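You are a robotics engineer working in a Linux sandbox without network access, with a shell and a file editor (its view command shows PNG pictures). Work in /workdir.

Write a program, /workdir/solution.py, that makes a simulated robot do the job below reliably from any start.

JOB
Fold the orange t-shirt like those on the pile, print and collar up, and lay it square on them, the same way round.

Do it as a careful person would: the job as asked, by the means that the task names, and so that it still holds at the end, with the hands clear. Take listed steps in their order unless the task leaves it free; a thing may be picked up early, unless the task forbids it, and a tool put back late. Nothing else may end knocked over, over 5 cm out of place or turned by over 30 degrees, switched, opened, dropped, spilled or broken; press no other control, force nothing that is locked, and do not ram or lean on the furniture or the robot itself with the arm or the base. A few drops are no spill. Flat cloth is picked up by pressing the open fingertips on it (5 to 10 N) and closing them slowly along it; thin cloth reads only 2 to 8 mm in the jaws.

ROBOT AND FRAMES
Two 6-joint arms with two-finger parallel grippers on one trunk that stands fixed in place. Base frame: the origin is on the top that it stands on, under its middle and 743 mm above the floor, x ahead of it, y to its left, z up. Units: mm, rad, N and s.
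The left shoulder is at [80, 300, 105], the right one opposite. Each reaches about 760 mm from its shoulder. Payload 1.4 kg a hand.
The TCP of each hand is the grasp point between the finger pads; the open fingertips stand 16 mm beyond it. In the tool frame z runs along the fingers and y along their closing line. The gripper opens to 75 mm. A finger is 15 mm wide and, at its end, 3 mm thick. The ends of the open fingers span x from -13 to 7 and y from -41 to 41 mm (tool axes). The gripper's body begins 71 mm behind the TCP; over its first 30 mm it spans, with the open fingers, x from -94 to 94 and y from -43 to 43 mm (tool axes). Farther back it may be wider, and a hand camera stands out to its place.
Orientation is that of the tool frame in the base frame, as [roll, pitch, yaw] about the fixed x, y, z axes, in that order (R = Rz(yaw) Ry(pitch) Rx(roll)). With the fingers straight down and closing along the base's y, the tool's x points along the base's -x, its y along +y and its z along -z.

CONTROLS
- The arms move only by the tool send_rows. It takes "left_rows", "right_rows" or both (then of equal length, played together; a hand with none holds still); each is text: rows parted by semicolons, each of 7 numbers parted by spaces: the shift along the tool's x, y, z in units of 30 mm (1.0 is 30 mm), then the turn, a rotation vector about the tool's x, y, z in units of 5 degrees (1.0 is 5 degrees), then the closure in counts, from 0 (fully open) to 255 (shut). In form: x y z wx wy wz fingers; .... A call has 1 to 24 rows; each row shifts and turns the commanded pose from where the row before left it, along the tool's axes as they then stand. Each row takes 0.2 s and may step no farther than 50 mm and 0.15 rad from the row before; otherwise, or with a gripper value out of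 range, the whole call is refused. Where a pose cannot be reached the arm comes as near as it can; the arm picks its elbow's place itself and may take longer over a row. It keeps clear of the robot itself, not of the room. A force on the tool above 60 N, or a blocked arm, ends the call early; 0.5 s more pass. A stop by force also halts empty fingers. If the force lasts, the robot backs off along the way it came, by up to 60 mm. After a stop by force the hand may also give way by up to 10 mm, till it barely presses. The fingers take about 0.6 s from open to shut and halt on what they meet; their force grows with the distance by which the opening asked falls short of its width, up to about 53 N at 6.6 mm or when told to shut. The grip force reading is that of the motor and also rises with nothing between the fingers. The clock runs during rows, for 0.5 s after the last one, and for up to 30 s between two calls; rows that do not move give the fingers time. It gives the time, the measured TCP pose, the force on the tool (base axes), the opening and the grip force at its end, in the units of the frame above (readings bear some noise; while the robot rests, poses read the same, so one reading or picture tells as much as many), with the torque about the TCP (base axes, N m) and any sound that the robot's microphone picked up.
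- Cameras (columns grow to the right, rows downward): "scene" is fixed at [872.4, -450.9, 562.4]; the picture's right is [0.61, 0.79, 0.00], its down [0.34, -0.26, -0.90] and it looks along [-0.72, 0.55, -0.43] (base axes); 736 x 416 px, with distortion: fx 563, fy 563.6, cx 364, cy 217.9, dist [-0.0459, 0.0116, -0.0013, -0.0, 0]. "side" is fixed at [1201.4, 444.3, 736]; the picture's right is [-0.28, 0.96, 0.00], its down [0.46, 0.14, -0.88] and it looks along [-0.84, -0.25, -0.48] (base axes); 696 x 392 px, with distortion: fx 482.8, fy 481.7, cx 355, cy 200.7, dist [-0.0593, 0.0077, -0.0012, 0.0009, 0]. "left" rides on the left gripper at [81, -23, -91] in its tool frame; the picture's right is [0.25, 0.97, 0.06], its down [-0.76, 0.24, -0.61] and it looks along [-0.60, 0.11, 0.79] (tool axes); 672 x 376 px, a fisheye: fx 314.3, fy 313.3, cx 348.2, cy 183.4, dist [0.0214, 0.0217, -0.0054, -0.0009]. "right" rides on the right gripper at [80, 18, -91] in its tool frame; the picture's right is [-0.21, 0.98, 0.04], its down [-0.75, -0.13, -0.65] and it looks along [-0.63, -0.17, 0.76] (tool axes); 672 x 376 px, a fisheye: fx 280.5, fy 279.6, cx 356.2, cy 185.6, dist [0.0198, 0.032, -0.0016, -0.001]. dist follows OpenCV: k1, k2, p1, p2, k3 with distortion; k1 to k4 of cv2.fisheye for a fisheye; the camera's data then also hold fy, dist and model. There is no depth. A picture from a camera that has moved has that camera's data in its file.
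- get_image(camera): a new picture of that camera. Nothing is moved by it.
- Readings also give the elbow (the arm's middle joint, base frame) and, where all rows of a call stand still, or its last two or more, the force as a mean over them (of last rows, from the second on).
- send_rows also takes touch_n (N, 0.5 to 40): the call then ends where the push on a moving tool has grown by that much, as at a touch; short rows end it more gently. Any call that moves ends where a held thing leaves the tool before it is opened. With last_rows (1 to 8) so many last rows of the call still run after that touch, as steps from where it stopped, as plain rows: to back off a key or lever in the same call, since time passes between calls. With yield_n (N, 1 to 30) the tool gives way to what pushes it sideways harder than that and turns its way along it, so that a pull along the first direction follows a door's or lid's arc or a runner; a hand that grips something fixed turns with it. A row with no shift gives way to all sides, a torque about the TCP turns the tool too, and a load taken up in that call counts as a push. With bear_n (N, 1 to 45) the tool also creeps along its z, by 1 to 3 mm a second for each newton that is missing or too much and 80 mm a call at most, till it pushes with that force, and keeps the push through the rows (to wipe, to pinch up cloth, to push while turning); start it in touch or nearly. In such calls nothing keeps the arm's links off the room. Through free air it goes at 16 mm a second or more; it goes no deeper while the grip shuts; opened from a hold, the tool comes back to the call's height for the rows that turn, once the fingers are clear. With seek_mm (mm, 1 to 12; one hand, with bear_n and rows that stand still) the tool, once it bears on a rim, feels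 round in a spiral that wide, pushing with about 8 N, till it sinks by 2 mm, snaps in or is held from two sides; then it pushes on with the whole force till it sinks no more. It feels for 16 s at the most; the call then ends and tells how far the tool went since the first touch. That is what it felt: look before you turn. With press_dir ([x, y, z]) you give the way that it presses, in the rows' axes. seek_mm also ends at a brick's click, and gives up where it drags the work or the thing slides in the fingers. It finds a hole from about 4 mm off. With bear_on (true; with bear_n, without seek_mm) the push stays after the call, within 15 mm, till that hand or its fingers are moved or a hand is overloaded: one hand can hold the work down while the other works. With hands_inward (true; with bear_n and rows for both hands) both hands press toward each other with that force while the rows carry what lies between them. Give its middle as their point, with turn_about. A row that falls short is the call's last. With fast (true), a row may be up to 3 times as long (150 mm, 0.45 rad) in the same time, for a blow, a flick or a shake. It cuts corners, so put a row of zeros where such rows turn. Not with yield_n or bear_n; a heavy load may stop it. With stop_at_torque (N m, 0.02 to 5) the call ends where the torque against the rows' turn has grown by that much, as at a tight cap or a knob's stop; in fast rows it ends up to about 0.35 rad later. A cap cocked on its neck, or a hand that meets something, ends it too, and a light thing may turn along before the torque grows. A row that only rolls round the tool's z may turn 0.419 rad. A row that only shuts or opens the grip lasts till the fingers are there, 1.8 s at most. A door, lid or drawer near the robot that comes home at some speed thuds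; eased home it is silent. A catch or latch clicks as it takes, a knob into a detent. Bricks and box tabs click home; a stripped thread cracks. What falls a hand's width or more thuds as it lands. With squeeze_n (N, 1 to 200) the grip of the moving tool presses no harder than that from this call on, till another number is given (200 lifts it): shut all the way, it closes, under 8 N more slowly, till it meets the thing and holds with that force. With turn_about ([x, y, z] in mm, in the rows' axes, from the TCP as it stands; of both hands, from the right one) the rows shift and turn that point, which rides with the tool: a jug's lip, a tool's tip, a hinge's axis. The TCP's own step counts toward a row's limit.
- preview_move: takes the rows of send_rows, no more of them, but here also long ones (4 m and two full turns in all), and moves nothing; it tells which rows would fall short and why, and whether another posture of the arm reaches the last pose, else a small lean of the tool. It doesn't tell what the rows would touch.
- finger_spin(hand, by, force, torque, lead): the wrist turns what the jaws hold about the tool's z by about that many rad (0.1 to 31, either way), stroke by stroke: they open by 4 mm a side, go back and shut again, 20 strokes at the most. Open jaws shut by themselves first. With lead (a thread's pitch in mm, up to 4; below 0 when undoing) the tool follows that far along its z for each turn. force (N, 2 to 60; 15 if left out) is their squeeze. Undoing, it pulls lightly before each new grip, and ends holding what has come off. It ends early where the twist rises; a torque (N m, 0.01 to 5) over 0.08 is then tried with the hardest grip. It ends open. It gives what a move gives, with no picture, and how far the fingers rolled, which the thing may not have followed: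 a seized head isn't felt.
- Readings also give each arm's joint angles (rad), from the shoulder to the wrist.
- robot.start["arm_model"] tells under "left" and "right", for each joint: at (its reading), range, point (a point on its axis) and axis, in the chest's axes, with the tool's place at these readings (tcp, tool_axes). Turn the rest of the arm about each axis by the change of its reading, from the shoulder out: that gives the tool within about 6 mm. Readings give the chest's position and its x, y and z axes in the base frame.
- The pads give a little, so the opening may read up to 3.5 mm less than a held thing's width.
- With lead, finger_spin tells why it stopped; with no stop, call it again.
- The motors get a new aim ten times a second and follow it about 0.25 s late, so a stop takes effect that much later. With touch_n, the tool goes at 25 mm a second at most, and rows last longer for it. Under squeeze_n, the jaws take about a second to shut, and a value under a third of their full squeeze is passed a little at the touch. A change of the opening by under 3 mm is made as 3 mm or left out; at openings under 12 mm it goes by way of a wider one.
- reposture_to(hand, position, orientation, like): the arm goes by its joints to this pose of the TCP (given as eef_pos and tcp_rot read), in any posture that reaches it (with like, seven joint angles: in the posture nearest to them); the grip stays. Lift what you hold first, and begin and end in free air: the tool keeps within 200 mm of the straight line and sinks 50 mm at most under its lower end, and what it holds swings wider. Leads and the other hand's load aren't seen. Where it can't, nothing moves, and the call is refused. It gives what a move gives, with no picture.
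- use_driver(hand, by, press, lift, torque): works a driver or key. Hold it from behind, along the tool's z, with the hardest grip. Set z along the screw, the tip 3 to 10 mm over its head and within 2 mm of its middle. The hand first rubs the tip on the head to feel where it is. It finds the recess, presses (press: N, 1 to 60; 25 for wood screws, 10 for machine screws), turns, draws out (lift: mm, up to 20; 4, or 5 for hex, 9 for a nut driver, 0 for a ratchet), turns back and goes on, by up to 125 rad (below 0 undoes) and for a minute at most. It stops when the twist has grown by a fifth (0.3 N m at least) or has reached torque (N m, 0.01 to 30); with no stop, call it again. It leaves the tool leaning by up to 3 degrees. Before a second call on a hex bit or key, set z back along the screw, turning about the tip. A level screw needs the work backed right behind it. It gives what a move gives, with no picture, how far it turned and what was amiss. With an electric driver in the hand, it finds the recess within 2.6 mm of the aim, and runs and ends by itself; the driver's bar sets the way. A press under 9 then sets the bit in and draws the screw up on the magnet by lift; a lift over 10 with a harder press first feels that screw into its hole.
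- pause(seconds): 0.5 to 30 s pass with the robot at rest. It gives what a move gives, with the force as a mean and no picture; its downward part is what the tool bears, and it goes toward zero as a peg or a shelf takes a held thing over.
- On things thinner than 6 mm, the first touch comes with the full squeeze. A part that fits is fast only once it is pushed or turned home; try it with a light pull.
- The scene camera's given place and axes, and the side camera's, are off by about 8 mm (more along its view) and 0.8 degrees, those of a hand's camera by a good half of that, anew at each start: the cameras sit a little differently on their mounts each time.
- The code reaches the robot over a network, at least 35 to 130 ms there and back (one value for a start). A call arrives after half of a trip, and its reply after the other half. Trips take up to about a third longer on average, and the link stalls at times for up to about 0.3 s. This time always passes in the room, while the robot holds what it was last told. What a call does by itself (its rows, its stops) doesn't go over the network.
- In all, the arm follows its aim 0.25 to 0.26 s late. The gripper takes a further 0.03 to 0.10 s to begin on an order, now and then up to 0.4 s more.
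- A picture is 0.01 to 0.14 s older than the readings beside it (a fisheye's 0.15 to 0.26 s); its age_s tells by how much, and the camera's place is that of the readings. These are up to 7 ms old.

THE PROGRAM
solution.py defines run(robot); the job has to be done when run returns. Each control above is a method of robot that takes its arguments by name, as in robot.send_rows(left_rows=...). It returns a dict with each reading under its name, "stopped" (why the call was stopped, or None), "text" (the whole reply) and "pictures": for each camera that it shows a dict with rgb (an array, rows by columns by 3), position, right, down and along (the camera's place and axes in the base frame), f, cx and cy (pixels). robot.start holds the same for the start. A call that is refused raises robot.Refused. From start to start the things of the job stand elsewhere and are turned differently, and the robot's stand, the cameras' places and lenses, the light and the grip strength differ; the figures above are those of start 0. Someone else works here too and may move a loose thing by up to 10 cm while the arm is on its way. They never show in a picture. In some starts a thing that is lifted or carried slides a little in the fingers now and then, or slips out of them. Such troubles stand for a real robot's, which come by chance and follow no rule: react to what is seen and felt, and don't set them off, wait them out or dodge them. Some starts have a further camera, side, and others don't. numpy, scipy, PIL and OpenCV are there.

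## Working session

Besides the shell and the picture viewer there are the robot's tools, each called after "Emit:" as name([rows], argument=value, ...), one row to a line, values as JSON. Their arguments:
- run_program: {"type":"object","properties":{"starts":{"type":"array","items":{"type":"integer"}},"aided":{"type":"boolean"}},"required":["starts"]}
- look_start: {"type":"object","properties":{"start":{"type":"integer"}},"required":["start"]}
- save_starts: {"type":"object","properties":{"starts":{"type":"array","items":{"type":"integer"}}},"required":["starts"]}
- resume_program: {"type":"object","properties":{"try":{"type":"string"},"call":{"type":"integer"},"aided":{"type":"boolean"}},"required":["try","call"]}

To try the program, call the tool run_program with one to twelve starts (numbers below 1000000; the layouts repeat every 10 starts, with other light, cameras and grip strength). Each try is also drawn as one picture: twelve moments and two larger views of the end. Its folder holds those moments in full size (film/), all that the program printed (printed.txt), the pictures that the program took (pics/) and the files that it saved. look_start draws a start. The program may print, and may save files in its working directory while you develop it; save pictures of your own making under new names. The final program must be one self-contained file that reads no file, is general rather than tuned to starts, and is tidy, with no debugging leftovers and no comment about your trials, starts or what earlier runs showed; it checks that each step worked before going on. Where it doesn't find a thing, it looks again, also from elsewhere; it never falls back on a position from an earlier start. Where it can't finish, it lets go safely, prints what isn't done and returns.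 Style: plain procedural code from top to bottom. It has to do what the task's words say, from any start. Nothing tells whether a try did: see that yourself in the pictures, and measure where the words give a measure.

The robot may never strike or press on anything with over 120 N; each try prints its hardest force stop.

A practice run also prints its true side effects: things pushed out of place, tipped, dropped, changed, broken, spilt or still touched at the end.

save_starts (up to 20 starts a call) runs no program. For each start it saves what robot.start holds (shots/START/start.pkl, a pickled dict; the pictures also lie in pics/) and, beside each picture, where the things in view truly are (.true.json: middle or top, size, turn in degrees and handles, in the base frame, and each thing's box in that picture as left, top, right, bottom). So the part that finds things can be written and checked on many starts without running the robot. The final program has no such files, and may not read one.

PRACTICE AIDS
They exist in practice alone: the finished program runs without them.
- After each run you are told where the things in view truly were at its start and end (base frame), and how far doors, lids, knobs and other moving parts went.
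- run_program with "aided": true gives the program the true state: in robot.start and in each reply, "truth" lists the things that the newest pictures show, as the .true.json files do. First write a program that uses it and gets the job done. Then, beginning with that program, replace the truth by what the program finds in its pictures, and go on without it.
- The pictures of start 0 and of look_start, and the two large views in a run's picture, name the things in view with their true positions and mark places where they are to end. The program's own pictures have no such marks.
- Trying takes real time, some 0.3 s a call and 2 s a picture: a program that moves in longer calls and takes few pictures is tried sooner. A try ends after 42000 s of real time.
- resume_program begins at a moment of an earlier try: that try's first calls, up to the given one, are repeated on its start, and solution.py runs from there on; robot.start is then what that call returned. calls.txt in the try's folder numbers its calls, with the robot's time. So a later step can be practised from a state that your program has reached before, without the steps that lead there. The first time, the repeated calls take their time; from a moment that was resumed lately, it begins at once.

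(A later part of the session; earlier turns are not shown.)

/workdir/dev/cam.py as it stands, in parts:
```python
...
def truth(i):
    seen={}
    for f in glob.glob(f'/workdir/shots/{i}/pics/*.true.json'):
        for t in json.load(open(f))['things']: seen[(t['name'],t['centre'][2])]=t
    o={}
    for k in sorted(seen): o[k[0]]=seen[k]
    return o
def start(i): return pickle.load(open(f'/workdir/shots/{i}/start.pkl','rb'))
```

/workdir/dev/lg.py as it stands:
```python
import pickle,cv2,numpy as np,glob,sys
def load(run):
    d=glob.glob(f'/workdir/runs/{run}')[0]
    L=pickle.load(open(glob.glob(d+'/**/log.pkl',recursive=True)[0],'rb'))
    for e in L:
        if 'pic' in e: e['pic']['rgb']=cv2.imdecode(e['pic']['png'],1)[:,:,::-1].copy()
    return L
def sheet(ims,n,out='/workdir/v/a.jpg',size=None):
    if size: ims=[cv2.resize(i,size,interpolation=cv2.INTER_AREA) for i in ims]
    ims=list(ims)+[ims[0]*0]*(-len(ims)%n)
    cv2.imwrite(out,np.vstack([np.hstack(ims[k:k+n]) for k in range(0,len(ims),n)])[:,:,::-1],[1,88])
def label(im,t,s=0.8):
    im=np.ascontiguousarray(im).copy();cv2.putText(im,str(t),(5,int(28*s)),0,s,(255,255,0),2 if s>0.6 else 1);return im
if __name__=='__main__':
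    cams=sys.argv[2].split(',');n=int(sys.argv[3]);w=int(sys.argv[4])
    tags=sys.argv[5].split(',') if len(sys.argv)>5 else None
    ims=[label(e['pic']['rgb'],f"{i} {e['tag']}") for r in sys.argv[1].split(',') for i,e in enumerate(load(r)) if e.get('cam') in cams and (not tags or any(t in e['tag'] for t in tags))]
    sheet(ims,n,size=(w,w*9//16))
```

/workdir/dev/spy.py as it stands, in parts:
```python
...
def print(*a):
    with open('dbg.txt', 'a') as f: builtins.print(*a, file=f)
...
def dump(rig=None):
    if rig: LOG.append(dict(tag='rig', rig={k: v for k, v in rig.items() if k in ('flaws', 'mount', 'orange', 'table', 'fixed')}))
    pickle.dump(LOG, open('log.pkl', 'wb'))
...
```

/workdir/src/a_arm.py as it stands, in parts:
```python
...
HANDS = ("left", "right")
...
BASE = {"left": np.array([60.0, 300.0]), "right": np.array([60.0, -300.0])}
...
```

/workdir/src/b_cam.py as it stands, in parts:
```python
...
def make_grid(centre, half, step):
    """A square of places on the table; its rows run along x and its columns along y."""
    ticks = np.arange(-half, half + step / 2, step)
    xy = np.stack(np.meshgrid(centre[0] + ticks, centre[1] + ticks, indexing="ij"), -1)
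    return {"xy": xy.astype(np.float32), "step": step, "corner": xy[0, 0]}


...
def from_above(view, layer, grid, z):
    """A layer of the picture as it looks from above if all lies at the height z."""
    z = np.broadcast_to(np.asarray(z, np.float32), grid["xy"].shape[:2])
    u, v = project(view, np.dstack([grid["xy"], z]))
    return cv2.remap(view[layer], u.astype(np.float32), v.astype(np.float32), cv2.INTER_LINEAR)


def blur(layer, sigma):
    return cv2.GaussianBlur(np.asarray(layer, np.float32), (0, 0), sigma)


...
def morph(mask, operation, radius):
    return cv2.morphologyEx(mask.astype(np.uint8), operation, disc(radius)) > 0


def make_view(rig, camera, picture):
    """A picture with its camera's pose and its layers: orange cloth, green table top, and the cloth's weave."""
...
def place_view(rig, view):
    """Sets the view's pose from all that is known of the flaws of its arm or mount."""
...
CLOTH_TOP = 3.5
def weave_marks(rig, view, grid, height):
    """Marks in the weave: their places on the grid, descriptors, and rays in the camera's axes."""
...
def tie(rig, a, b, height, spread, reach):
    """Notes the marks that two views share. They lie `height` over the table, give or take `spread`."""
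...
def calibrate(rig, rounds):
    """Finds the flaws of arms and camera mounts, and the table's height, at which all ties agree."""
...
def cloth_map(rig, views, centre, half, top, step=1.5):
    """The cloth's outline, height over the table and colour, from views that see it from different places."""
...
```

Emit:
run_program(starts=[10,11,12,13,14,15,16,17,18,19], aided=true)

```text
start 10: the program ran to its end; ended at 74 s after 71 calls; force stops 0; side effects: none; picture: runs/007_start10/film.png
truly, at the start (base frame, mm): orange club t-shirt middle [310.0, 100.0, 0.0], its own corners (two of the hem, then the upper outer ends) [[530.0, -12.0, -1.0], [263.0, -149.0, -1.0], [224.0, 72.0, 16.0], [459.0, 297.0, -1.0]], the middle of its top edge [219.0, 258.0, -1.0], 96% lying open; shirt basket middle [515.0, 448.0, 29.0], turned 28.0 degrees; folded club t-shirt middle [667.0, 202.0, 38.0]; folded club t-shirt middle [663.0, 204.0, 18.0]; shirt board middle [664.0, 204.0, 3.0], turned 13.0 degrees
truly, at the end (base frame, mm): orange club t-shirt middle [310.0, 100.0, 0.0], its own corners (two of the hem, then the upper outer ends) [[530.0, -12.0, -1.0], [263.0, -149.0, -1.0], [224.0, 72.0, 16.0], [459.0, 297.0, -1.0]], the middle of its top edge [219.0, 258.0, -1.0], 96% lying open; folded club t-shirt middle [667.0, 202.0, 38.0]; folded club t-shirt middle [663.0, 204.0, 18.0]; shirt board middle [664.0, 204.0, 3.0], turned 13.0 degrees; shirt basket middle [515.0, 448.0, 29.0], turned 28.0 degrees

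start 11: the program ran to its end; ended at 78 s after 71 calls; force stops 0; side effects: none; picture: runs/007_start11/film.png
truly, at the start (base frame, mm): orange club t-shirt middle [317.0, 246.0, -3.0], its own corners (two of the hem, then the upper outer ends) [[100.0, 114.0, -4.0], [126.0, 414.0, -3.0], [438.0, 466.0, -2.0], [398.0, 7.0, -2.0]], the middle of its top edge [497.0, 230.0, -4.0], 100% lying open; folded club t-shirt middle [428.0, 577.0, 35.0]; folded club t-shirt middle [425.0, 574.0, 16.0]; shirt board middle [425.0, 575.0, 0.0], turned 84.0 degrees; shirt basket middle [119.0, 616.0, 27.0], turned 87.0 degrees
truly, at the end (base frame, mm): orange club t-shirt middle [317.0, 246.0, -3.0], its own corners (two of the hem, then the upper outer ends) [[100.0, 114.0, -4.0], [126.0, 414.0, -3.0], [438.0, 466.0, -2.0], [398.0, 7.0, -2.0]], the middle of its top edge [497.0, 230.0, -4.0], 100% lying open; folded club t-shirt middle [428.0, 577.0, 35.0]; folded club t-shirt middle [425.0, 574.0, 16.0]; shirt board middle [425.0, 575.0, 0.0], turned 84.0 degrees; shirt basket middle [119.0, 616.0, 27.0], turned 87.0 degrees

start 12: the program ran to its end; ended at 75 s after 71 calls; force stops 0; side effects: none; picture: runs/007_start12/film.png
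truly, at the start (base frame, mm): orange club t-shirt middle [296.0, 81.0, -7.0], its own corners (two of the hem, then the upper outer ends) [[44.0, 112.0, -8.0], [250.0, 331.0, -8.0], [525.0, 177.0, 5.0], [211.0, -155.0, -6.0]], the middle of its top edge [427.0, -42.0, -8.0], 100% lying open; shirt basket middle [399.0, 475.0, 23.0], turned 19.0 degrees; folded club t-shirt middle [609.0, 242.0, 32.0]; folded club t-shirt middle [605.0, 241.0, 12.0]; shirt board middle [605.0, 242.0, -3.0], turned 58.0 degrees
truly, at the end (base frame, mm): orange club t-shirt middle [296.0, 81.0, -7.0], its own corners (two of the hem, then the upper outer ends) [[44.0, 112.0, -8.0], [250.0, 331.0, -8.0], [525.0, 177.0, 5.0], [211.0, -155.0, -6.0]], the middle of its top edge [427.0, -42.0, -8.0], 100% lying open; folded club t-shirt middle [609.0, 242.0, 32.0]; folded club t-shirt middle [605.0, 241.0, 12.0]; shirt board middle [605.0, 242.0, -3.0], turned 58.0 degrees; shirt basket middle [399.0, 475.0, 23.0], turned 19.0 degrees

start 13: the program ran to its end; ended at 72 s after 71 calls; force stops 0; side effects: none; picture: runs/007_start13/film.png
truly, at the start (base frame, mm): orange club t-shirt middle [316.0, 165.0, -7.0], its own corners (two of the hem, then the upper outer ends) [[563.0, 224.0, -8.0], [426.0, 4.0, -8.0], [135.0, -10.0, -8.0], [311.0, 415.0, -7.0]], the middle of its top edge [149.0, 233.0, -8.0], 100% lying open; folded club t-shirt middle [602.0, 398.0, 31.0]; folded club t-shirt middle [598.0, 396.0, 12.0]; shirt board middle [598.0, 397.0, -4.0], turned 75.0 degrees; shirt basket middle [360.0, 562.0, 23.0], turned 59.0 degrees
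truly, at the end (base frame, mm): orange club t-shirt middle [316.0, 165.0, -7.0], its own corners (two of the hem, then the upper outer ends) [[563.0, 224.0, -8.0], [426.0, 4.0, -8.0], [135.0, -10.0, -8.0], [311.0, 415.0, -7.0]], the middle of its top edge [149.0, 233.0, -8.0], 100% lying open; folded club t-shirt middle [602.0, 398.0, 31.0]; folded club t-shirt middle [598.0, 396.0, 12.0]; shirt board middle [598.0, 397.0, -4.0], turned 75.0 degrees; shirt basket middle [360.0, 562.0, 23.0], turned 59.0 degrees

start 14: the program ran to its end; ended at 75 s after 71 calls; force stops 0; side effects: none; picture: runs/007_start14/film.png
truly, at the start (base frame, mm): orange club t-shirt middle [327.0, -59.0, -1.0], its own corners (two of the hem, then the upper outer ends) [[504.0, -242.0, -1.0], [205.0, -282.0, -1.0], [86.0, 11.0, 0.0], [542.0, 72.0, 0.0]], the middle of its top edge [304.0, 120.0, -1.0], 100% lying open; shirt basket middle [671.0, 164.0, 30.0], turned 9.0 degrees; folded club t-shirt middle [671.0, -139.0, 38.0]; folded club t-shirt middle [666.0, -138.0, 19.0]; shirt board middle [667.0, -137.0, 3.0], turned 31.0 degrees
truly, at the end (base frame, mm): orange club t-shirt middle [327.0, -59.0, -1.0], its own corners (two of the hem, then the upper outer ends) [[504.0, -242.0, -1.0], [205.0, -282.0, -1.0], [86.0, 11.0, 0.0], [542.0, 72.0, 0.0]], the middle of its top edge [304.0, 120.0, -1.0], 100% lying open; folded club t-shirt middle [671.0, -139.0, 38.0]; folded club t-shirt middle [666.0, -138.0, 19.0]; shirt board middle [667.0, -137.0, 3.0], turned 31.0 degrees; shirt basket middle [671.0, 164.0, 30.0], turned 9.0 degrees

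start 15: the program ran to its end; ended at 76 s after 71 calls; force stops 0; side effects: none; picture: runs/007_start15/film.png
truly, at the start (base frame, mm): orange club t-shirt middle [316.0, 153.0, -3.0], its own corners (two of the hem, then the upper outer ends) [[72.0, 101.0, -4.0], [193.0, 377.0, -4.0], [429.0, 189.0, 15.0], [323.0, -92.0, -4.0]], the middle of its top edge [484.0, 89.0, -4.0], 99% lying open; folded club t-shirt middle [502.0, 456.0, 35.0]; folded club t-shirt middle [499.0, 453.0, 15.0]; shirt board middle [499.0, 454.0, 0.0], turned 83.0 degrees; shirt basket middle [249.0, 554.0, 26.0], turned 78.0 degrees
truly, at the end (base frame, mm): orange club t-shirt middle [316.0, 153.0, -3.0], its own corners (two of the hem, then the upper outer ends) [[72.0, 101.0, -4.0], [193.0, 377.0, -4.0], [429.0, 189.0, 15.0], [323.0, -92.0, -4.0]], the middle of its top edge [484.0, 89.0, -4.0], 99% lying open; folded club t-shirt middle [502.0, 456.0, 35.0]; folded club t-shirt middle [499.0, 453.0, 15.0]; shirt board middle [499.0, 454.0, 0.0], turned 83.0 degrees; shirt basket middle [249.0, 554.0, 26.0], turned 78.0 degrees

start 16: the program ran to its end; ended at 16 s after 13 calls; force stops 2, the hardest at 83 N; side effects: none; picture: runs/007_start16/film.png
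truly, at the start (base frame, mm): orange club t-shirt middle [317.0, -236.0, -3.0], its own corners (two of the hem, then the upper outer ends) [[321.0, -490.0, -4.0], [207.0, -314.0, 22.0], [181.0, -23.0, -3.0], [561.0, -283.0, -3.0]], the middle of its top edge [416.0, -88.0, -4.0], 100% lying open; folded club t-shirt middle [565.0, -538.0, 35.0]; folded club t-shirt middle [564.0, -534.0, 16.0]; shirt board middle [565.0, -534.0, 0.0], turned -32.0 degrees; shirt basket middle [741.0, -307.0, 27.0], turned -36.0 degrees
truly, at the end (base frame, mm): orange club t-shirt middle [317.0, -236.0, -3.0], its own corners (two of the hem, then the upper outer ends) [[321.0, -490.0, -4.0], [207.0, -314.0, 22.0], [181.0, -23.0, -3.0], [561.0, -283.0, -3.0]], the middle of its top edge [416.0, -88.0, -4.0], 100% lying open
^^^^^^^^
  File "solution.py", line 554, in look
    raise Unfinished("the %s arm is blocked" % hand)
<run_path>.Unfinished: the right arm is blocked

start 17: the program ran to its end; ended at 74 s after 71 calls; force stops 0; side effects: none; picture: runs/007_start17/film.png
truly, at the start (base frame, mm): orange club t-shirt middle [320.0, -131.0, -6.0], its own corners (two of the hem, then the upper outer ends) [[463.0, -337.0, 1.0], [166.0, -333.0, -7.0], [92.0, -26.0, -6.0], [551.0, -35.0, -5.0]], the middle of its top edge [323.0, 49.0, -7.0], 100% lying open; folded club t-shirt middle [581.0, -291.0, 32.0]; folded club t-shirt middle [578.0, -287.0, 13.0]; shirt board middle [580.0, -287.0, -3.0], turned -14.0 degrees; shirt basket middle [711.0, -37.0, 24.0], turned -10.0 degrees
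truly, at the end (base frame, mm): orange club t-shirt middle [320.0, -131.0, -6.0], its own corners (two of the hem, then the upper outer ends) [[463.0, -337.0, 1.0], [166.0, -333.0, -7.0], [92.0, -26.0, -6.0], [551.0, -35.0, -5.0]], the middle of its top edge [323.0, 49.0, -7.0], 100% lying open; folded club t-shirt middle [581.0, -291.0, 32.0]; folded club t-shirt middle [578.0, -287.0, 13.0]; shirt board middle [580.0, -287.0, -3.0], turned -14.0 degrees; shirt basket middle [711.0, -37.0, 24.0], turned -10.0 degrees

start 18: the program ran to its end; ended at 75 s after 71 calls; force stops 0; side effects: none; picture: runs/007_start18/film.png
truly, at the start (base frame, mm): orange club t-shirt middle [321.0, 184.0, -6.0], its own corners (two of the hem, then the upper outer ends) [[575.0, 197.0, -6.0], [409.0, -55.0, -6.0], [109.0, 47.0, -5.0], [363.0, 432.0, -5.0]], the middle of its top edge [170.0, 283.0, -6.0], 100% lying open; folded club t-shirt middle [587.0, 413.0, 33.0]; folded club t-shirt middle [583.0, 410.0, 14.0]; shirt board middle [583.0, 411.0, -2.0], turned 81.0 degrees; shirt basket middle [332.0, 605.0, 25.0], turned 64.0 degrees
truly, at the end (base frame, mm): orange club t-shirt middle [321.0, 184.0, -6.0], its own corners (two of the hem, then the upper outer ends) [[575.0, 197.0, -6.0], [409.0, -55.0, -6.0], [109.0, 47.0, -5.0], [363.0, 432.0, -5.0]], the middle of its top edge [170.0, 283.0, -6.0], 100% lying open; folded club t-shirt middle [587.0, 413.0, 33.0]; folded club t-shirt middle [583.0, 410.0, 14.0]; shirt board middle [583.0, 411.0, -2.0], turned 81.0 degrees; shirt basket middle [332.0, 605.0, 25.0], turned 64.0 degrees

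start 19: the program ran to its end; ended at 74 s after 71 calls; force stops 0; side effects: none; picture: runs/007_start19/film.png
truly, at the start (base frame, mm): orange club t-shirt middle [322.0, 261.0, -6.0], its own corners (two of the hem, then the upper outer ends) [[565.0, 330.0, -7.0], [459.0, 48.0, -7.0], [166.0, 125.0, -8.0], [304.0, 510.0, -7.0]], the middle of its top edge [153.0, 321.0, -7.0], 100% lying open; folded club t-shirt middle [519.0, 613.0, 32.0]; folded club t-shirt middle [516.0, 610.0, 12.0]; shirt board middle [516.0, 611.0, -3.0], turned 85.0 degrees; shirt basket middle [219.0, 672.0, 23.0], turned 81.0 degrees
truly, at the end (base frame, mm): orange club t-shirt middle [322.0, 261.0, -6.0], its own corners (two of the hem, then the upper outer ends) [[565.0, 330.0, -7.0], [459.0, 48.0, -7.0], [166.0, 125.0, -8.0], [304.0, 510.0, -7.0]], the middle of its top edge [153.0, 321.0, -7.0], 100% lying open; folded club t-shirt middle [519.0, 613.0, 32.0]; folded club t-shirt middle [516.0, 610.0, 12.0]; shirt board middle [516.0, 611.0, -3.0], turned 85.0 degrees; shirt basket middle [219.0, 672.0, 23.0], turned 81.0 degrees
```

```bash
cd /workdir && cat runs/007_start16/dbg.txt | cut -c1-250; grep -v == runs/007_start10/dbg.txt | cut -c1-140 | head -14
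```

```text
== over call 2 clock 1.6 real 1
    left [390.4 219.8 109. ] off [ 0.4 -0.5 -0.1] q [-0.21  0.45  1.28  1.43  0.01 -0.21] F [-0.2, -0.1, 0.3] w 75.1
    right [ 399.8 -295.3  101.7] off [0. 0. 0.] q [ 0.01  0.47  1.28  1.43 -0.01  0.01] F [0.7, -0.2, -0.6] w 75.1
== over call 5 clock 5.8 real 6
    left [280.    7.6 355.7] off [ 1.3 -0.5 -1.6] q [-1.24 -0.    1.11  1.45 -0.44  1.97] F [1.2, 0.0, -0.6] w 0.0
== over call 8 clock 8.6 real 8
    left [399.9 171.5 350.1] off [ 0.4 -1.2  1.9] q [-0.7   0.01  1.13  1.46 -0.51  1.95] F [0.1, 0.4, 0.2] w 0.0
== over call 11 clock 11.3 real 11
    left [413.7 335.4 352.2] off [  1.  -11.   -0.3] q [-0.37 -0.01  1.28  1.46 -0.84  1.96] F [-4.8, -6.6, 2.0] w 0.0
NOTE 12 send_rows stopped in row 12 (left hand): the force on the tool passed its limit at 70 N (the readings are from after the stop); the commanded pose is now the measured one ['stops so far: 1, the hardest at 70 N', 'stopped in row 12 (left hand)
NOTE 13 send_rows stopped in row 5 (left hand): the force on the tool passed its limit at 83 N (the readings are from after the stop); the commanded pose is now the measured one ['stops so far: 2, the hardest at 83 N', 'stopped in row 5 (left hand): 
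Traceback (most recent call last):
  File "solution.py", line 618, in run
    try: main(rig)
         ~~~~^^^^^
  File "solution.py", line 631, in main
    look(rig, h, [*target, 0], [*eye, 500], 1.9 * s); say(rig, 'over', [h])
    ~~~~^^^^^^^^^^^^^^^^^^^^^^^^^^^^^^^^^^^^^^^^^^^^
  File "solution.py", line 554, in look
    raise Unfinished("the %s arm is blocked" % hand)
<run_path>.Unfinished: the right arm is blocked

    left [399.1 296.5  87.3] off [0. 0. 0.] q [-0.01  0.45  1.37  1.35  0.   -0.01] F [-0.4, 0.4, -0.3] w 75.1
    right [ 400.7 -295.2  100.9] off [0. 0. 0.] q [ 0.01  0.46  1.29  1.41 -0.01  0.  ] F [-0.4, 0.0, -0.1] w 75.1
    left [283.8  11.5 353.1] off [ 0.8 -0.8 -1.7] q [-1.24  0.01  1.11  1.46 -0.47  1.97] F [0.4, -0.4, 0.7] w 0.0
    left [402.7 177.3 346. ] off [ 0.8 -1.6  0.2] q [-0.69  0.01  1.15  1.46 -0.51  1.97] F [0.7, -1.2, 0.6] w 0.0
    left [412.  355.3 351.4] off [ 1.  -2.5 -1.7] q [-0.32  0.    1.28  1.46 -0.87  1.97] F [0.1, -0.1, -0.3] w 0.0
    right [270.1  -1.4 353.5] off [-0.2  1.2 -2.5] q [ 1.27  0.01  1.1   1.46  0.43 -1.94] F [0.2, 0.1, -0.6] w 0.0
    right [ 393.8 -161.8  345.7] off [-1.5  0.6  1.9] q [ 0.73 -0.    1.14  1.47  0.48 -1.94] F [1.2, -0.4, -0.7] w 0.0
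    right [ 413.2 -335.9  348.3] off [-0.4  1.6  1.2] q [ 0.37  0.    1.28  1.47  0.83 -1.95] F [-0.1, -0.5, 0.6] w 0.0
    right [306.9  39.4 303.8] off [ 1.4 -2.   1.7] q [ 1.25  0.25  1.02  1.46  0.54 -1.95] F [-0.1, -0.7, -0.4] w 0.0
    right [224.2  92.1 311.5] off [ 1.6  0.3 -1.7] q [ 1.38  0.24  0.93  1.46  0.28 -1.95] F [0.0, -0.1, -0.7] w 0.0
    right [356.1 103.7 137. ] off [-0.9  3.3  2.1] q [ 1.13  0.82  0.65  1.45  0.32 -1.29] F [-0.4, -1.6, -0.9] w 0.0
    right [317.8  85.8 140.6] off [ 2.3  4.3 -4.3] q [ 0.91  0.75  0.67  1.44 -0.18  0.03] F [0.2, -0.7, -0.4] w 0.0
    right [288.9  14.9 116.2] off [-0.5  0.9 -1.5] q [ 0.75  0.61  1.07  1.46 -0.35  0.33] F [-0.1, -0.3, -0.5] w 0.0
    right [265.2 109.2 134.4] off [0.7 0.7 3. ] q [ 0.92  0.69  0.86  1.46 -0.25  1.23] F [-0.5, -0.6, -0.9] w 0.0
```

View /workdir/runs/007_start16/film.png

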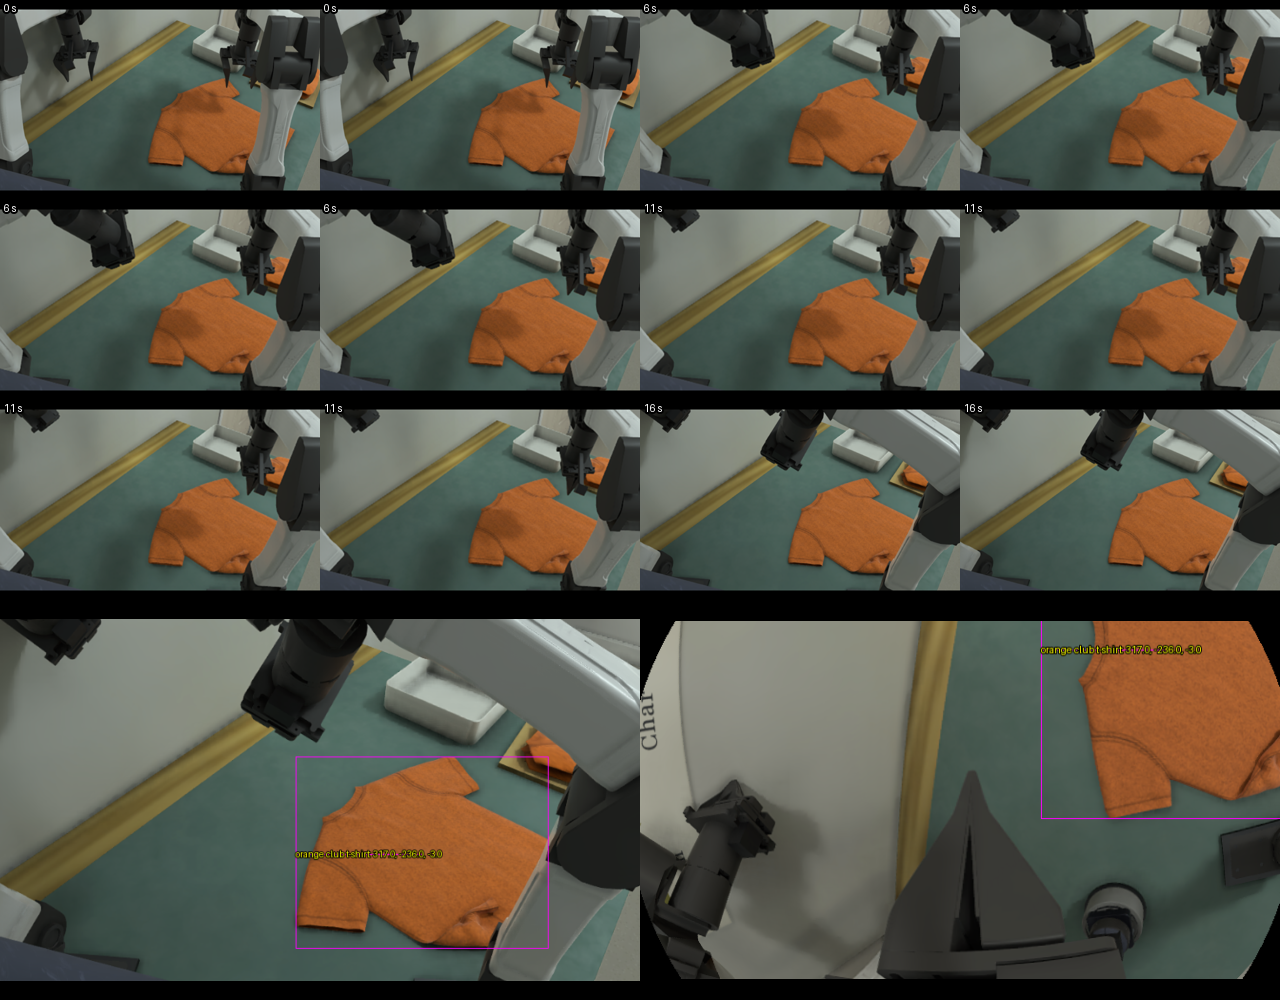

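```bash
cd /workdir/dev && cat > off.py <<'EOF'
import sys,time,glob
from lg import load,sheet,label
for f in sorted(glob.glob('/workdir/src/*.py')): exec(compile(open(f).read(),f,'exec'))
np.set_printoptions(precision=2,suppress=True,linewidth=200)
def blank():
    return dict(flaws={'left':np.zeros(45),'right':np.zeros(45),'scene':np.zeros(6),'side':np.zeros(6)},mount={},orange={},ties=[],table=-5.,fixed=['scene','side'])
def truths(L):
    return {t['name']:t for e in L for t in sorted(e.get('truth') or [],key=lambda t:t['centre'][2])}
def views_of(rig,L):
    V=[]
    for e in L:
        if 'pic' in e:
            rig['reply']=e['reply'];V.append(make_view(rig,e['cam'],e['pic']));V[-1]['tag']=e['tag'];V[-1]['truth']=truths([e])
    return V
def px(grid,p): return tuple(((np.array(p[:2])-grid['corner'])/grid['step']).round().astype(int)[::-1].tolist())
def up(im): return np.ascontiguousarray(im[::-1,::-1])
EOF
cat > t5.py <<'EOF'
from off import *
import pickle
ims=[]
for s in range(10,20):
    L=load(f'007_start{s}');T=truths(L);sh=T['orange club t-shirt'];rig=blank();V=views_of(rig,L)
    g=make_grid(sh['centre'],280,1.4)
    M=[weave_marks(rig,v,g,CLOTH_TOP) for v in V]
    best=np.argsort([-len(m['xy']) for m in M])[:3]
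    for i in range(len(M)):
        for j in {*best,i-1}:
            if j>=0 and j!=i and not (i in best and j>i): tie(rig,M[i],M[j],CLOTH_TOP,1.5,110)
    calibrate(rig,7)
    print(s,len(rig['ties']),'table %.1f'%rig['table'],T['shirt board']['foot_top_z'][0],'max miss %.2f'%max(l['miss'] for l in rig['ties']),[len(m['xy']) for m in M])
    pickle.dump(({k:v for k,v in rig.items() if k!='ties'},[v['play'] for v in V]),open(f'/tmp/cal{s}.pkl','wb'))
    g=make_grid([330,0],850,4)
    w=[(from_above(v,'table',g,rig['table'])+0.3*from_above(v,'cloth',g,rig['table'])+.003*(from_above(v,'rgb',g,rig['table']).max(2)>90))[...,None] for v in V]
    im=(sum(from_above(v,'rgb',g,rig['table'])*a for v,a in zip(V,w))/(sum(w)+1e-6)).astype('u1')
    for h in HANDS:
        for r in (10,150,500,620): cv2.circle(im,px(g,BASE[h]),r//4,(255,255,255),1)
    cv2.circle(im,px(g,[0,0]),12,(255,255,255),1)
    ims.append(label(up(im)[70:340],s))
sheet(ims,4)
EOF
python3 t5.py
```

```text
10 67 table 2.0 -3.0 max miss 0.89 [1882, 319, 458, 1970, 1934, 1297, 60, 1971, 659, 0, 1973, 1969, 1269, 1451, 1599, 1384, 1665, 1449, 1748, 1103, 1081, 1546, 1169, 1551, 1915, 1008, 668]
11 60 table -2.4 -6.0 max miss 0.80 [1976, 20, 580, 1480, 1963, 1957, 631, 1975, 742, 0, 1965, 1831, 1833, 1586, 1716, 1578, 1850, 1628, 1839, 1136, 895, 1082, 1208, 1831, 1973, 1014, 800]
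12 63 table -6.2 -9.0 max miss 2.57 [1611, 281, 425, 1731, 1942, 1162, 35, 1965, 675, 0, 1970, 1908, 1551, 1481, 1728, 1539, 1946, 1594, 1845, 1125, 994, 1124, 1396, 1955, 1968, 1248, 882]
13 74 table -3.4 -10.0 max miss 0.81 [1891, 0, 730, 1819, 1824, 1972, 709, 1956, 766, 0, 1742, 1258, 1007, 1333, 1324, 1135, 1449, 1979, 1697, 1373, 912, 1145, 1563, 1809, 1982, 1221, 1182]
14 92 table 1.7 -3.0 max miss 0.55 [1946, 854, 541, 1622, 1966, 1007, 100, 1966, 1926, 319, 1946, 1973, 1799, 1408, 1958, 1869, 1937, 1965, 1964, 1680, 1835, 1938, 1637, 1864, 1050, 1716, 1807]
15 81 table -3.4 -6.0 max miss 0.68 [1978, 107, 629, 1429, 1963, 1968, 450, 1964, 585, 0, 1913, 1838, 1488, 1491, 1559, 1464, 1698, 1736, 1895, 1212, 1027, 1316, 1279, 1682, 1965, 742, 830]
16 3 table 4.2 -6.0 max miss 0.51 [1738, 720, 0, 1951, 1963, 458, 0]
17 50 table -3.7 -9.0 max miss 1.08 [1806, 715, 112, 1742, 1951, 799, 1, 1973, 1629, 322, 1473, 1666, 1230, 1056, 1272, 1211, 1666, 1956, 1654, 1246, 1432, 1464, 1256, 1600, 909, 1509, 1913]
18 63 table -2.9 -8.0 max miss 0.85 [1975, 24, 604, 1432, 1945, 1952, 619, 1963, 384, 0, 1738, 1506, 965, 1360, 1346, 1179, 1451, 1673, 1857, 1139, 998, 1192, 1218, 1563, 1950, 1314, 1205]
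19 84 table -4.3 -9.0 max miss 0.74 [1228, 0, 645, 1838, 1472, 1983, 848, 1975, 1043, 0, 1931, 1566, 1210, 1529, 1456, 1209, 1525, 1712, 1622, 1136, 941, 1320, 1169, 1563, 1968, 1026, 979]
```

View /workdir/v/a.jpg

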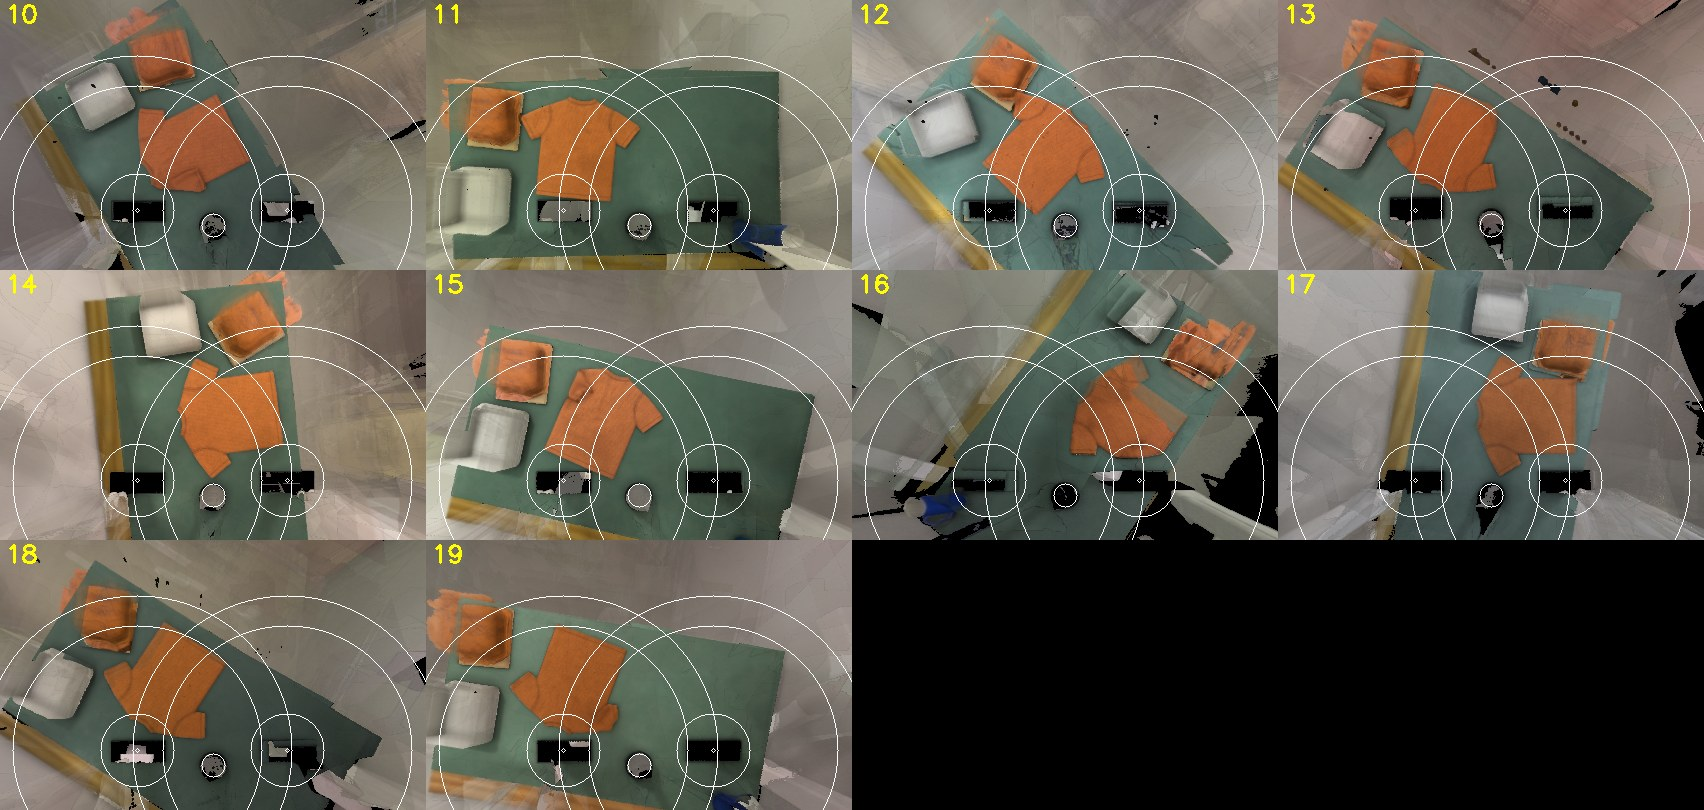

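```bash
cd /workdir/dev && cat >> off.py <<'EOF'
import pickle
def calibrated(s):
    L=load(f'007_start{s}');rig,plays=pickle.load(open(f'/tmp/cal{s}.pkl','rb'));rig['ties']=[];V=views_of(rig,L)
    for v,p in zip(V,plays): v['play']=p;place_view(rig,v)
    return rig,V,truths(L)
EOF
cat > t6.py <<'EOF'
from off import *
ims=[];hs=[]
for s in (10,13,15,19):
    rig,V,T=calibrated(s);sh=T['orange club t-shirt'];rig['table']-=4
    m=cloth_map(rig,[V[i] for i in (4,10,17,18,19,22,23)],sh['centre'],270,45,1.2)
    im=m['rgb'].astype('u1').copy()
    for c in sh['own_corners']+[sh['neck']]: cv2.circle(im,px(m['grid'],c),2,(0,255,255),-1)
    hm=cv2.applyColorMap((m['height']*255/45).astype('u1'),cv2.COLORMAP_TURBO)[:,:,::-1]*(m['cloth']*(0.6+0.4*m['sure']))[...,None]
    ims.append(up(im));hs.append(up(hm.astype('u1')))
sheet(ims+hs,4)
EOF
python3 t6.py
```

```text
(no output)
```

View /workdir/v/a.jpg

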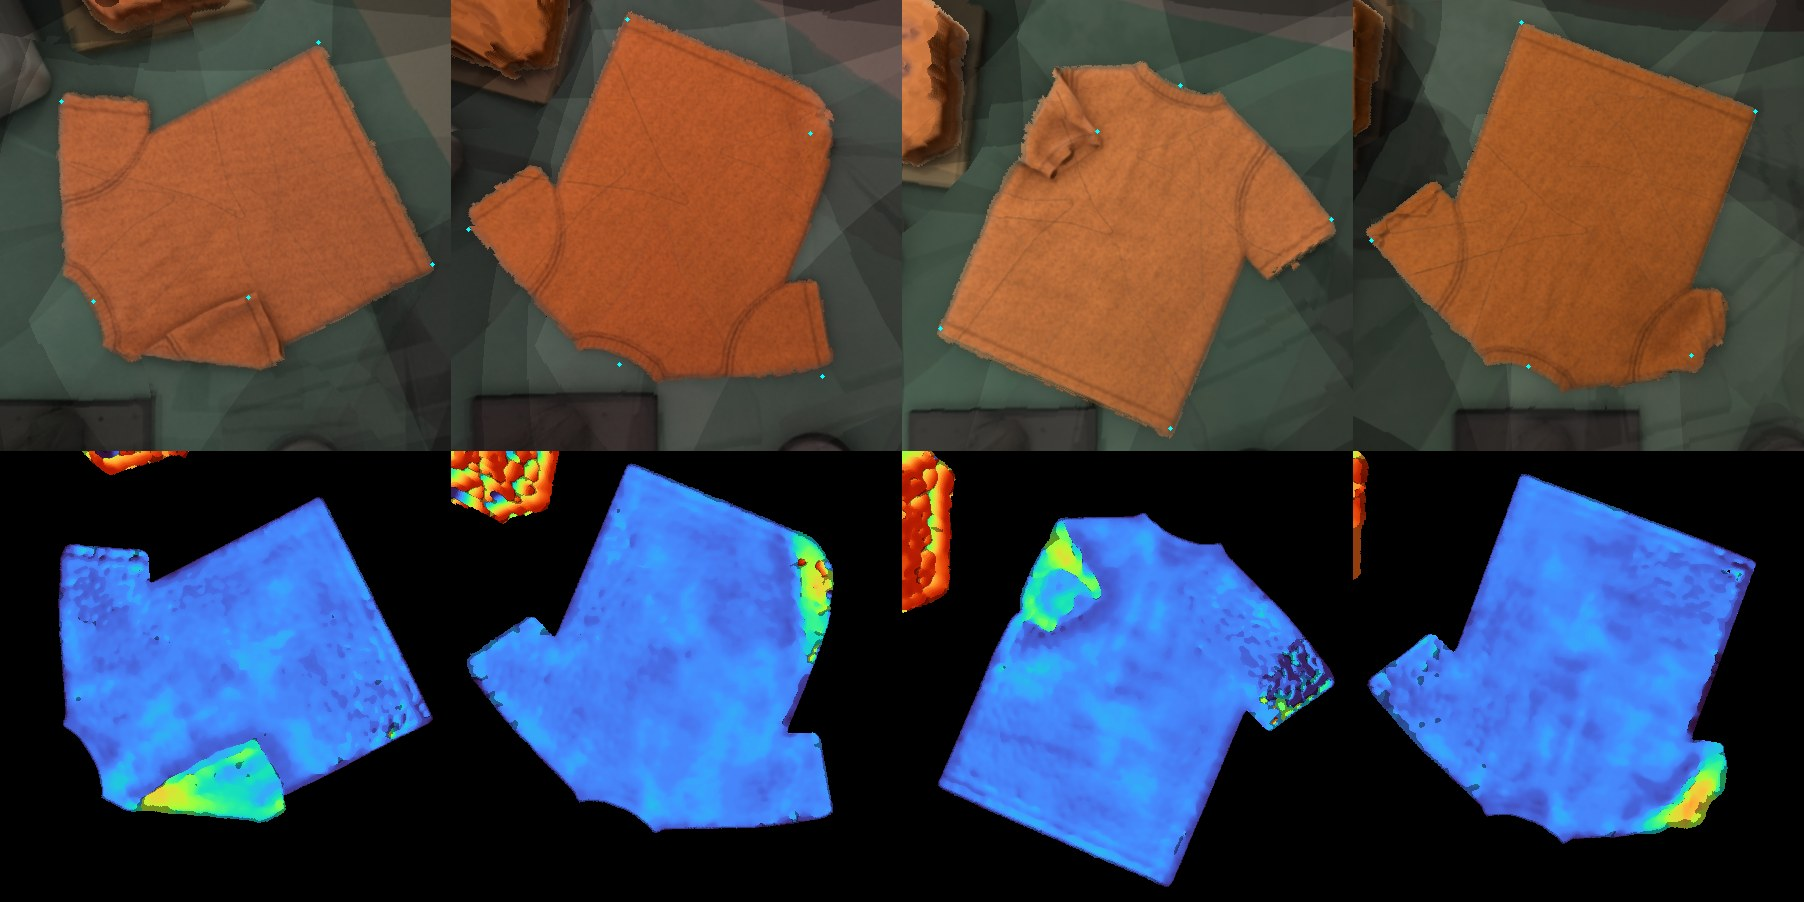

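```bash
cd /workdir/dev && cat > t7.py <<'EOF'
from off import *
ims=[];hs=[];rs=[]
for s in (10,11,12,14,17,19):
    rig,V,T=calibrated(s);sh=T['folded club t-shirt'];rig['table']-=4
    m=cloth_map(rig,V[-3:],sh['centre'],160,75,1.1)
    im=m['rgb'].astype('u1').copy()
    for c in sh['corners']+[sh['centre']]: cv2.circle(im,px(m['grid'],c),2,(0,255,255),-1)
    hm=cv2.applyColorMap((m['height']*255/75).astype('u1'),cv2.COLORMAP_TURBO)[:,:,::-1]*(m['cloth']*(0.6+0.4*m['sure']))[...,None]
    ims.append(up(im));hs.append(up(hm.astype('u1')));rs.append(up(from_above(V[-1],'rgb',m['grid'],rig['table']+50)))
    print(s,np.median(m['height'][m['cloth']&m['sure']]),sh['top_z']-T['shirt board']['foot_top_z'][0])
sheet(ims+hs+rs,6)
import cam
for s in range(20):
    st=cam.start(s);T=cam.truth(s);c=np.array(T['orange club t-shirt']['centre']);out=''
    for k,p in st['pictures'].items():
        soft=blur(p['rgb'],1.5)+8;a,b=np.log(soft[...,0]/soft[...,1]),np.log(soft[...,1]/soft[...,2])
        o=morph((a>.36)&(b>.22),cv2.MORPH_OPEN,4)
        if o.sum()<300: continue
        ring=morph(o,cv2.MORPH_DILATE,25)&~morph(o,cv2.MORPH_DILATE,6);ring&=a<np.percentile(a[ring],50)
        out+=' %s o(%.2f %.2f) t(%.2f %.2f)'%(k[:2],np.median(a[o]),np.median(b[o]),np.median(a[ring]),np.median(b[ring]))
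    print(s,out)
EOF
python3 t7.py
```

```text
10 47.63569 51.0
11 45.762966 52.0
12 10.300756 51.0
14 47.774372 51.0
17 7.4769545 52.0
19 49.094936 51.0
0  sc o(0.53 0.52) t(-0.20 0.21) ri o(0.56 0.37) t(-0.15 0.13) le o(0.66 0.50) t(-0.04 0.20) si o(0.52 0.50) t(-0.16 0.21)
1  sc o(0.56 0.51) t(-0.12 0.20) ri o(0.46 0.50) t(-0.09 0.27) le o(0.53 0.65) t(-0.17 0.22) si o(0.64 0.58) t(-0.03 0.19)
2  sc o(0.53 0.86) t(-0.16 0.33) ri o(0.54 0.46) t(-0.13 0.21) le o(0.61 0.58) t(-0.07 0.17) si o(0.54 0.59) t(-0.13 0.23)
3  sc o(0.60 0.54) t(-0.06 0.13) ri o(0.56 0.37) t(-0.02 0.10) le o(0.67 0.66) t(-0.01 0.13) si o(0.54 0.46) t(-0.10 0.12)
4  sc o(0.55 0.84) t(-0.22 0.18) ri o(0.65 0.84) t(-0.12 0.23) le o(0.49 0.56) t(-0.18 0.15) si o(0.74 0.57) t(-0.06 0.23)
5  sc o(0.61 0.51) t(-0.18 0.07) ri o(0.55 0.39) t(-0.13 0.11) le o(0.62 0.53) t(-0.13 0.18) si o(0.66 0.49) t(-0.15 0.09)
6  sc o(0.54 0.44) t(-0.18 0.04) ri o(0.52 0.34) t(-0.26 0.07) le o(0.52 0.25) t(-0.23 0.07) si o(0.59 0.47) t(-0.26 0.12)
7  sc o(0.63 0.60) t(-0.20 0.09) ri o(0.54 0.50) t(-0.17 0.02) le o(0.50 0.30) t(-0.14 0.01) si o(0.57 0.81) t(-0.23 0.12)
8  sc o(0.54 0.61) t(-0.22 0.13) ri o(0.42 0.64) t(-0.24 0.20) le o(0.47 0.88) t(-0.25 0.25) si o(0.45 0.70) t(-0.21 0.18)
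9  sc o(0.52 0.65) t(-0.30 0.23) le o(0.55 0.65) t(-0.15 0.21) si o(0.66 0.49) t(-0.13 0.17)
10  sc o(0.54 0.42) t(-0.12 0.08) ri o(0.53 0.31) t(-0.15 0.05) le o(0.58 0.51) t(-0.18 0.14) si o(0.48 0.49) t(-0.18 0.08)
11  sc o(0.52 0.66) t(-0.28 0.18) ri o(0.48 0.61) t(-0.22 0.21) le o(0.53 0.75) t(-0.22 0.20) si o(0.52 0.73) t(-0.17 0.18)
12  sc o(0.43 0.65) t(-0.26 0.14) ri o(0.54 0.49) t(-0.26 0.05) le o(0.54 0.47) t(-0.17 0.07) si o(0.64 0.55) t(-0.20 0.10)
13  sc o(0.53 0.57) t(-0.15 0.05) le o(0.70 0.61) t(-0.06 0.08) si o(0.40 0.51) t(-0.22 0.08)
14  sc o(0.66 0.79) t(-0.18 0.13) ri o(0.50 0.74) t(-0.17 0.18) le o(0.55 0.53) t(-0.14 0.18) si o(0.59 0.49) t(-0.15 0.13)
15  sc o(0.53 0.30) t(-0.16 0.14) ri o(0.49 0.40) t(-0.23 0.18) le o(0.50 0.57) t(-0.20 0.16) si o(0.54 0.45) t(-0.15 0.19)
16  sc o(0.53 0.69) t(-0.25 0.09) ri o(0.54 0.62) t(-0.19 0.11) si o(0.59 0.41) t(-0.15 0.07)
17  sc o(0.48 0.39) t(-0.18 0.06) ri o(0.48 0.47) t(-0.16 0.04) le o(0.41 0.38) t(-0.17 0.02) si o(0.48 0.38) t(-0.21 0.11)
18  sc o(0.51 0.63) t(-0.18 0.16) ri o(0.58 0.58) t(-0.14 0.07) le o(0.50 0.81) t(-0.16 0.14) si o(0.61 0.69) t(-0.10 0.08)
19  sc o(0.59 0.87) t(-0.17 0.15) le o(0.59 0.78) t(-0.12 0.16) si o(0.55 0.72) t(-0.22 0.20)
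```

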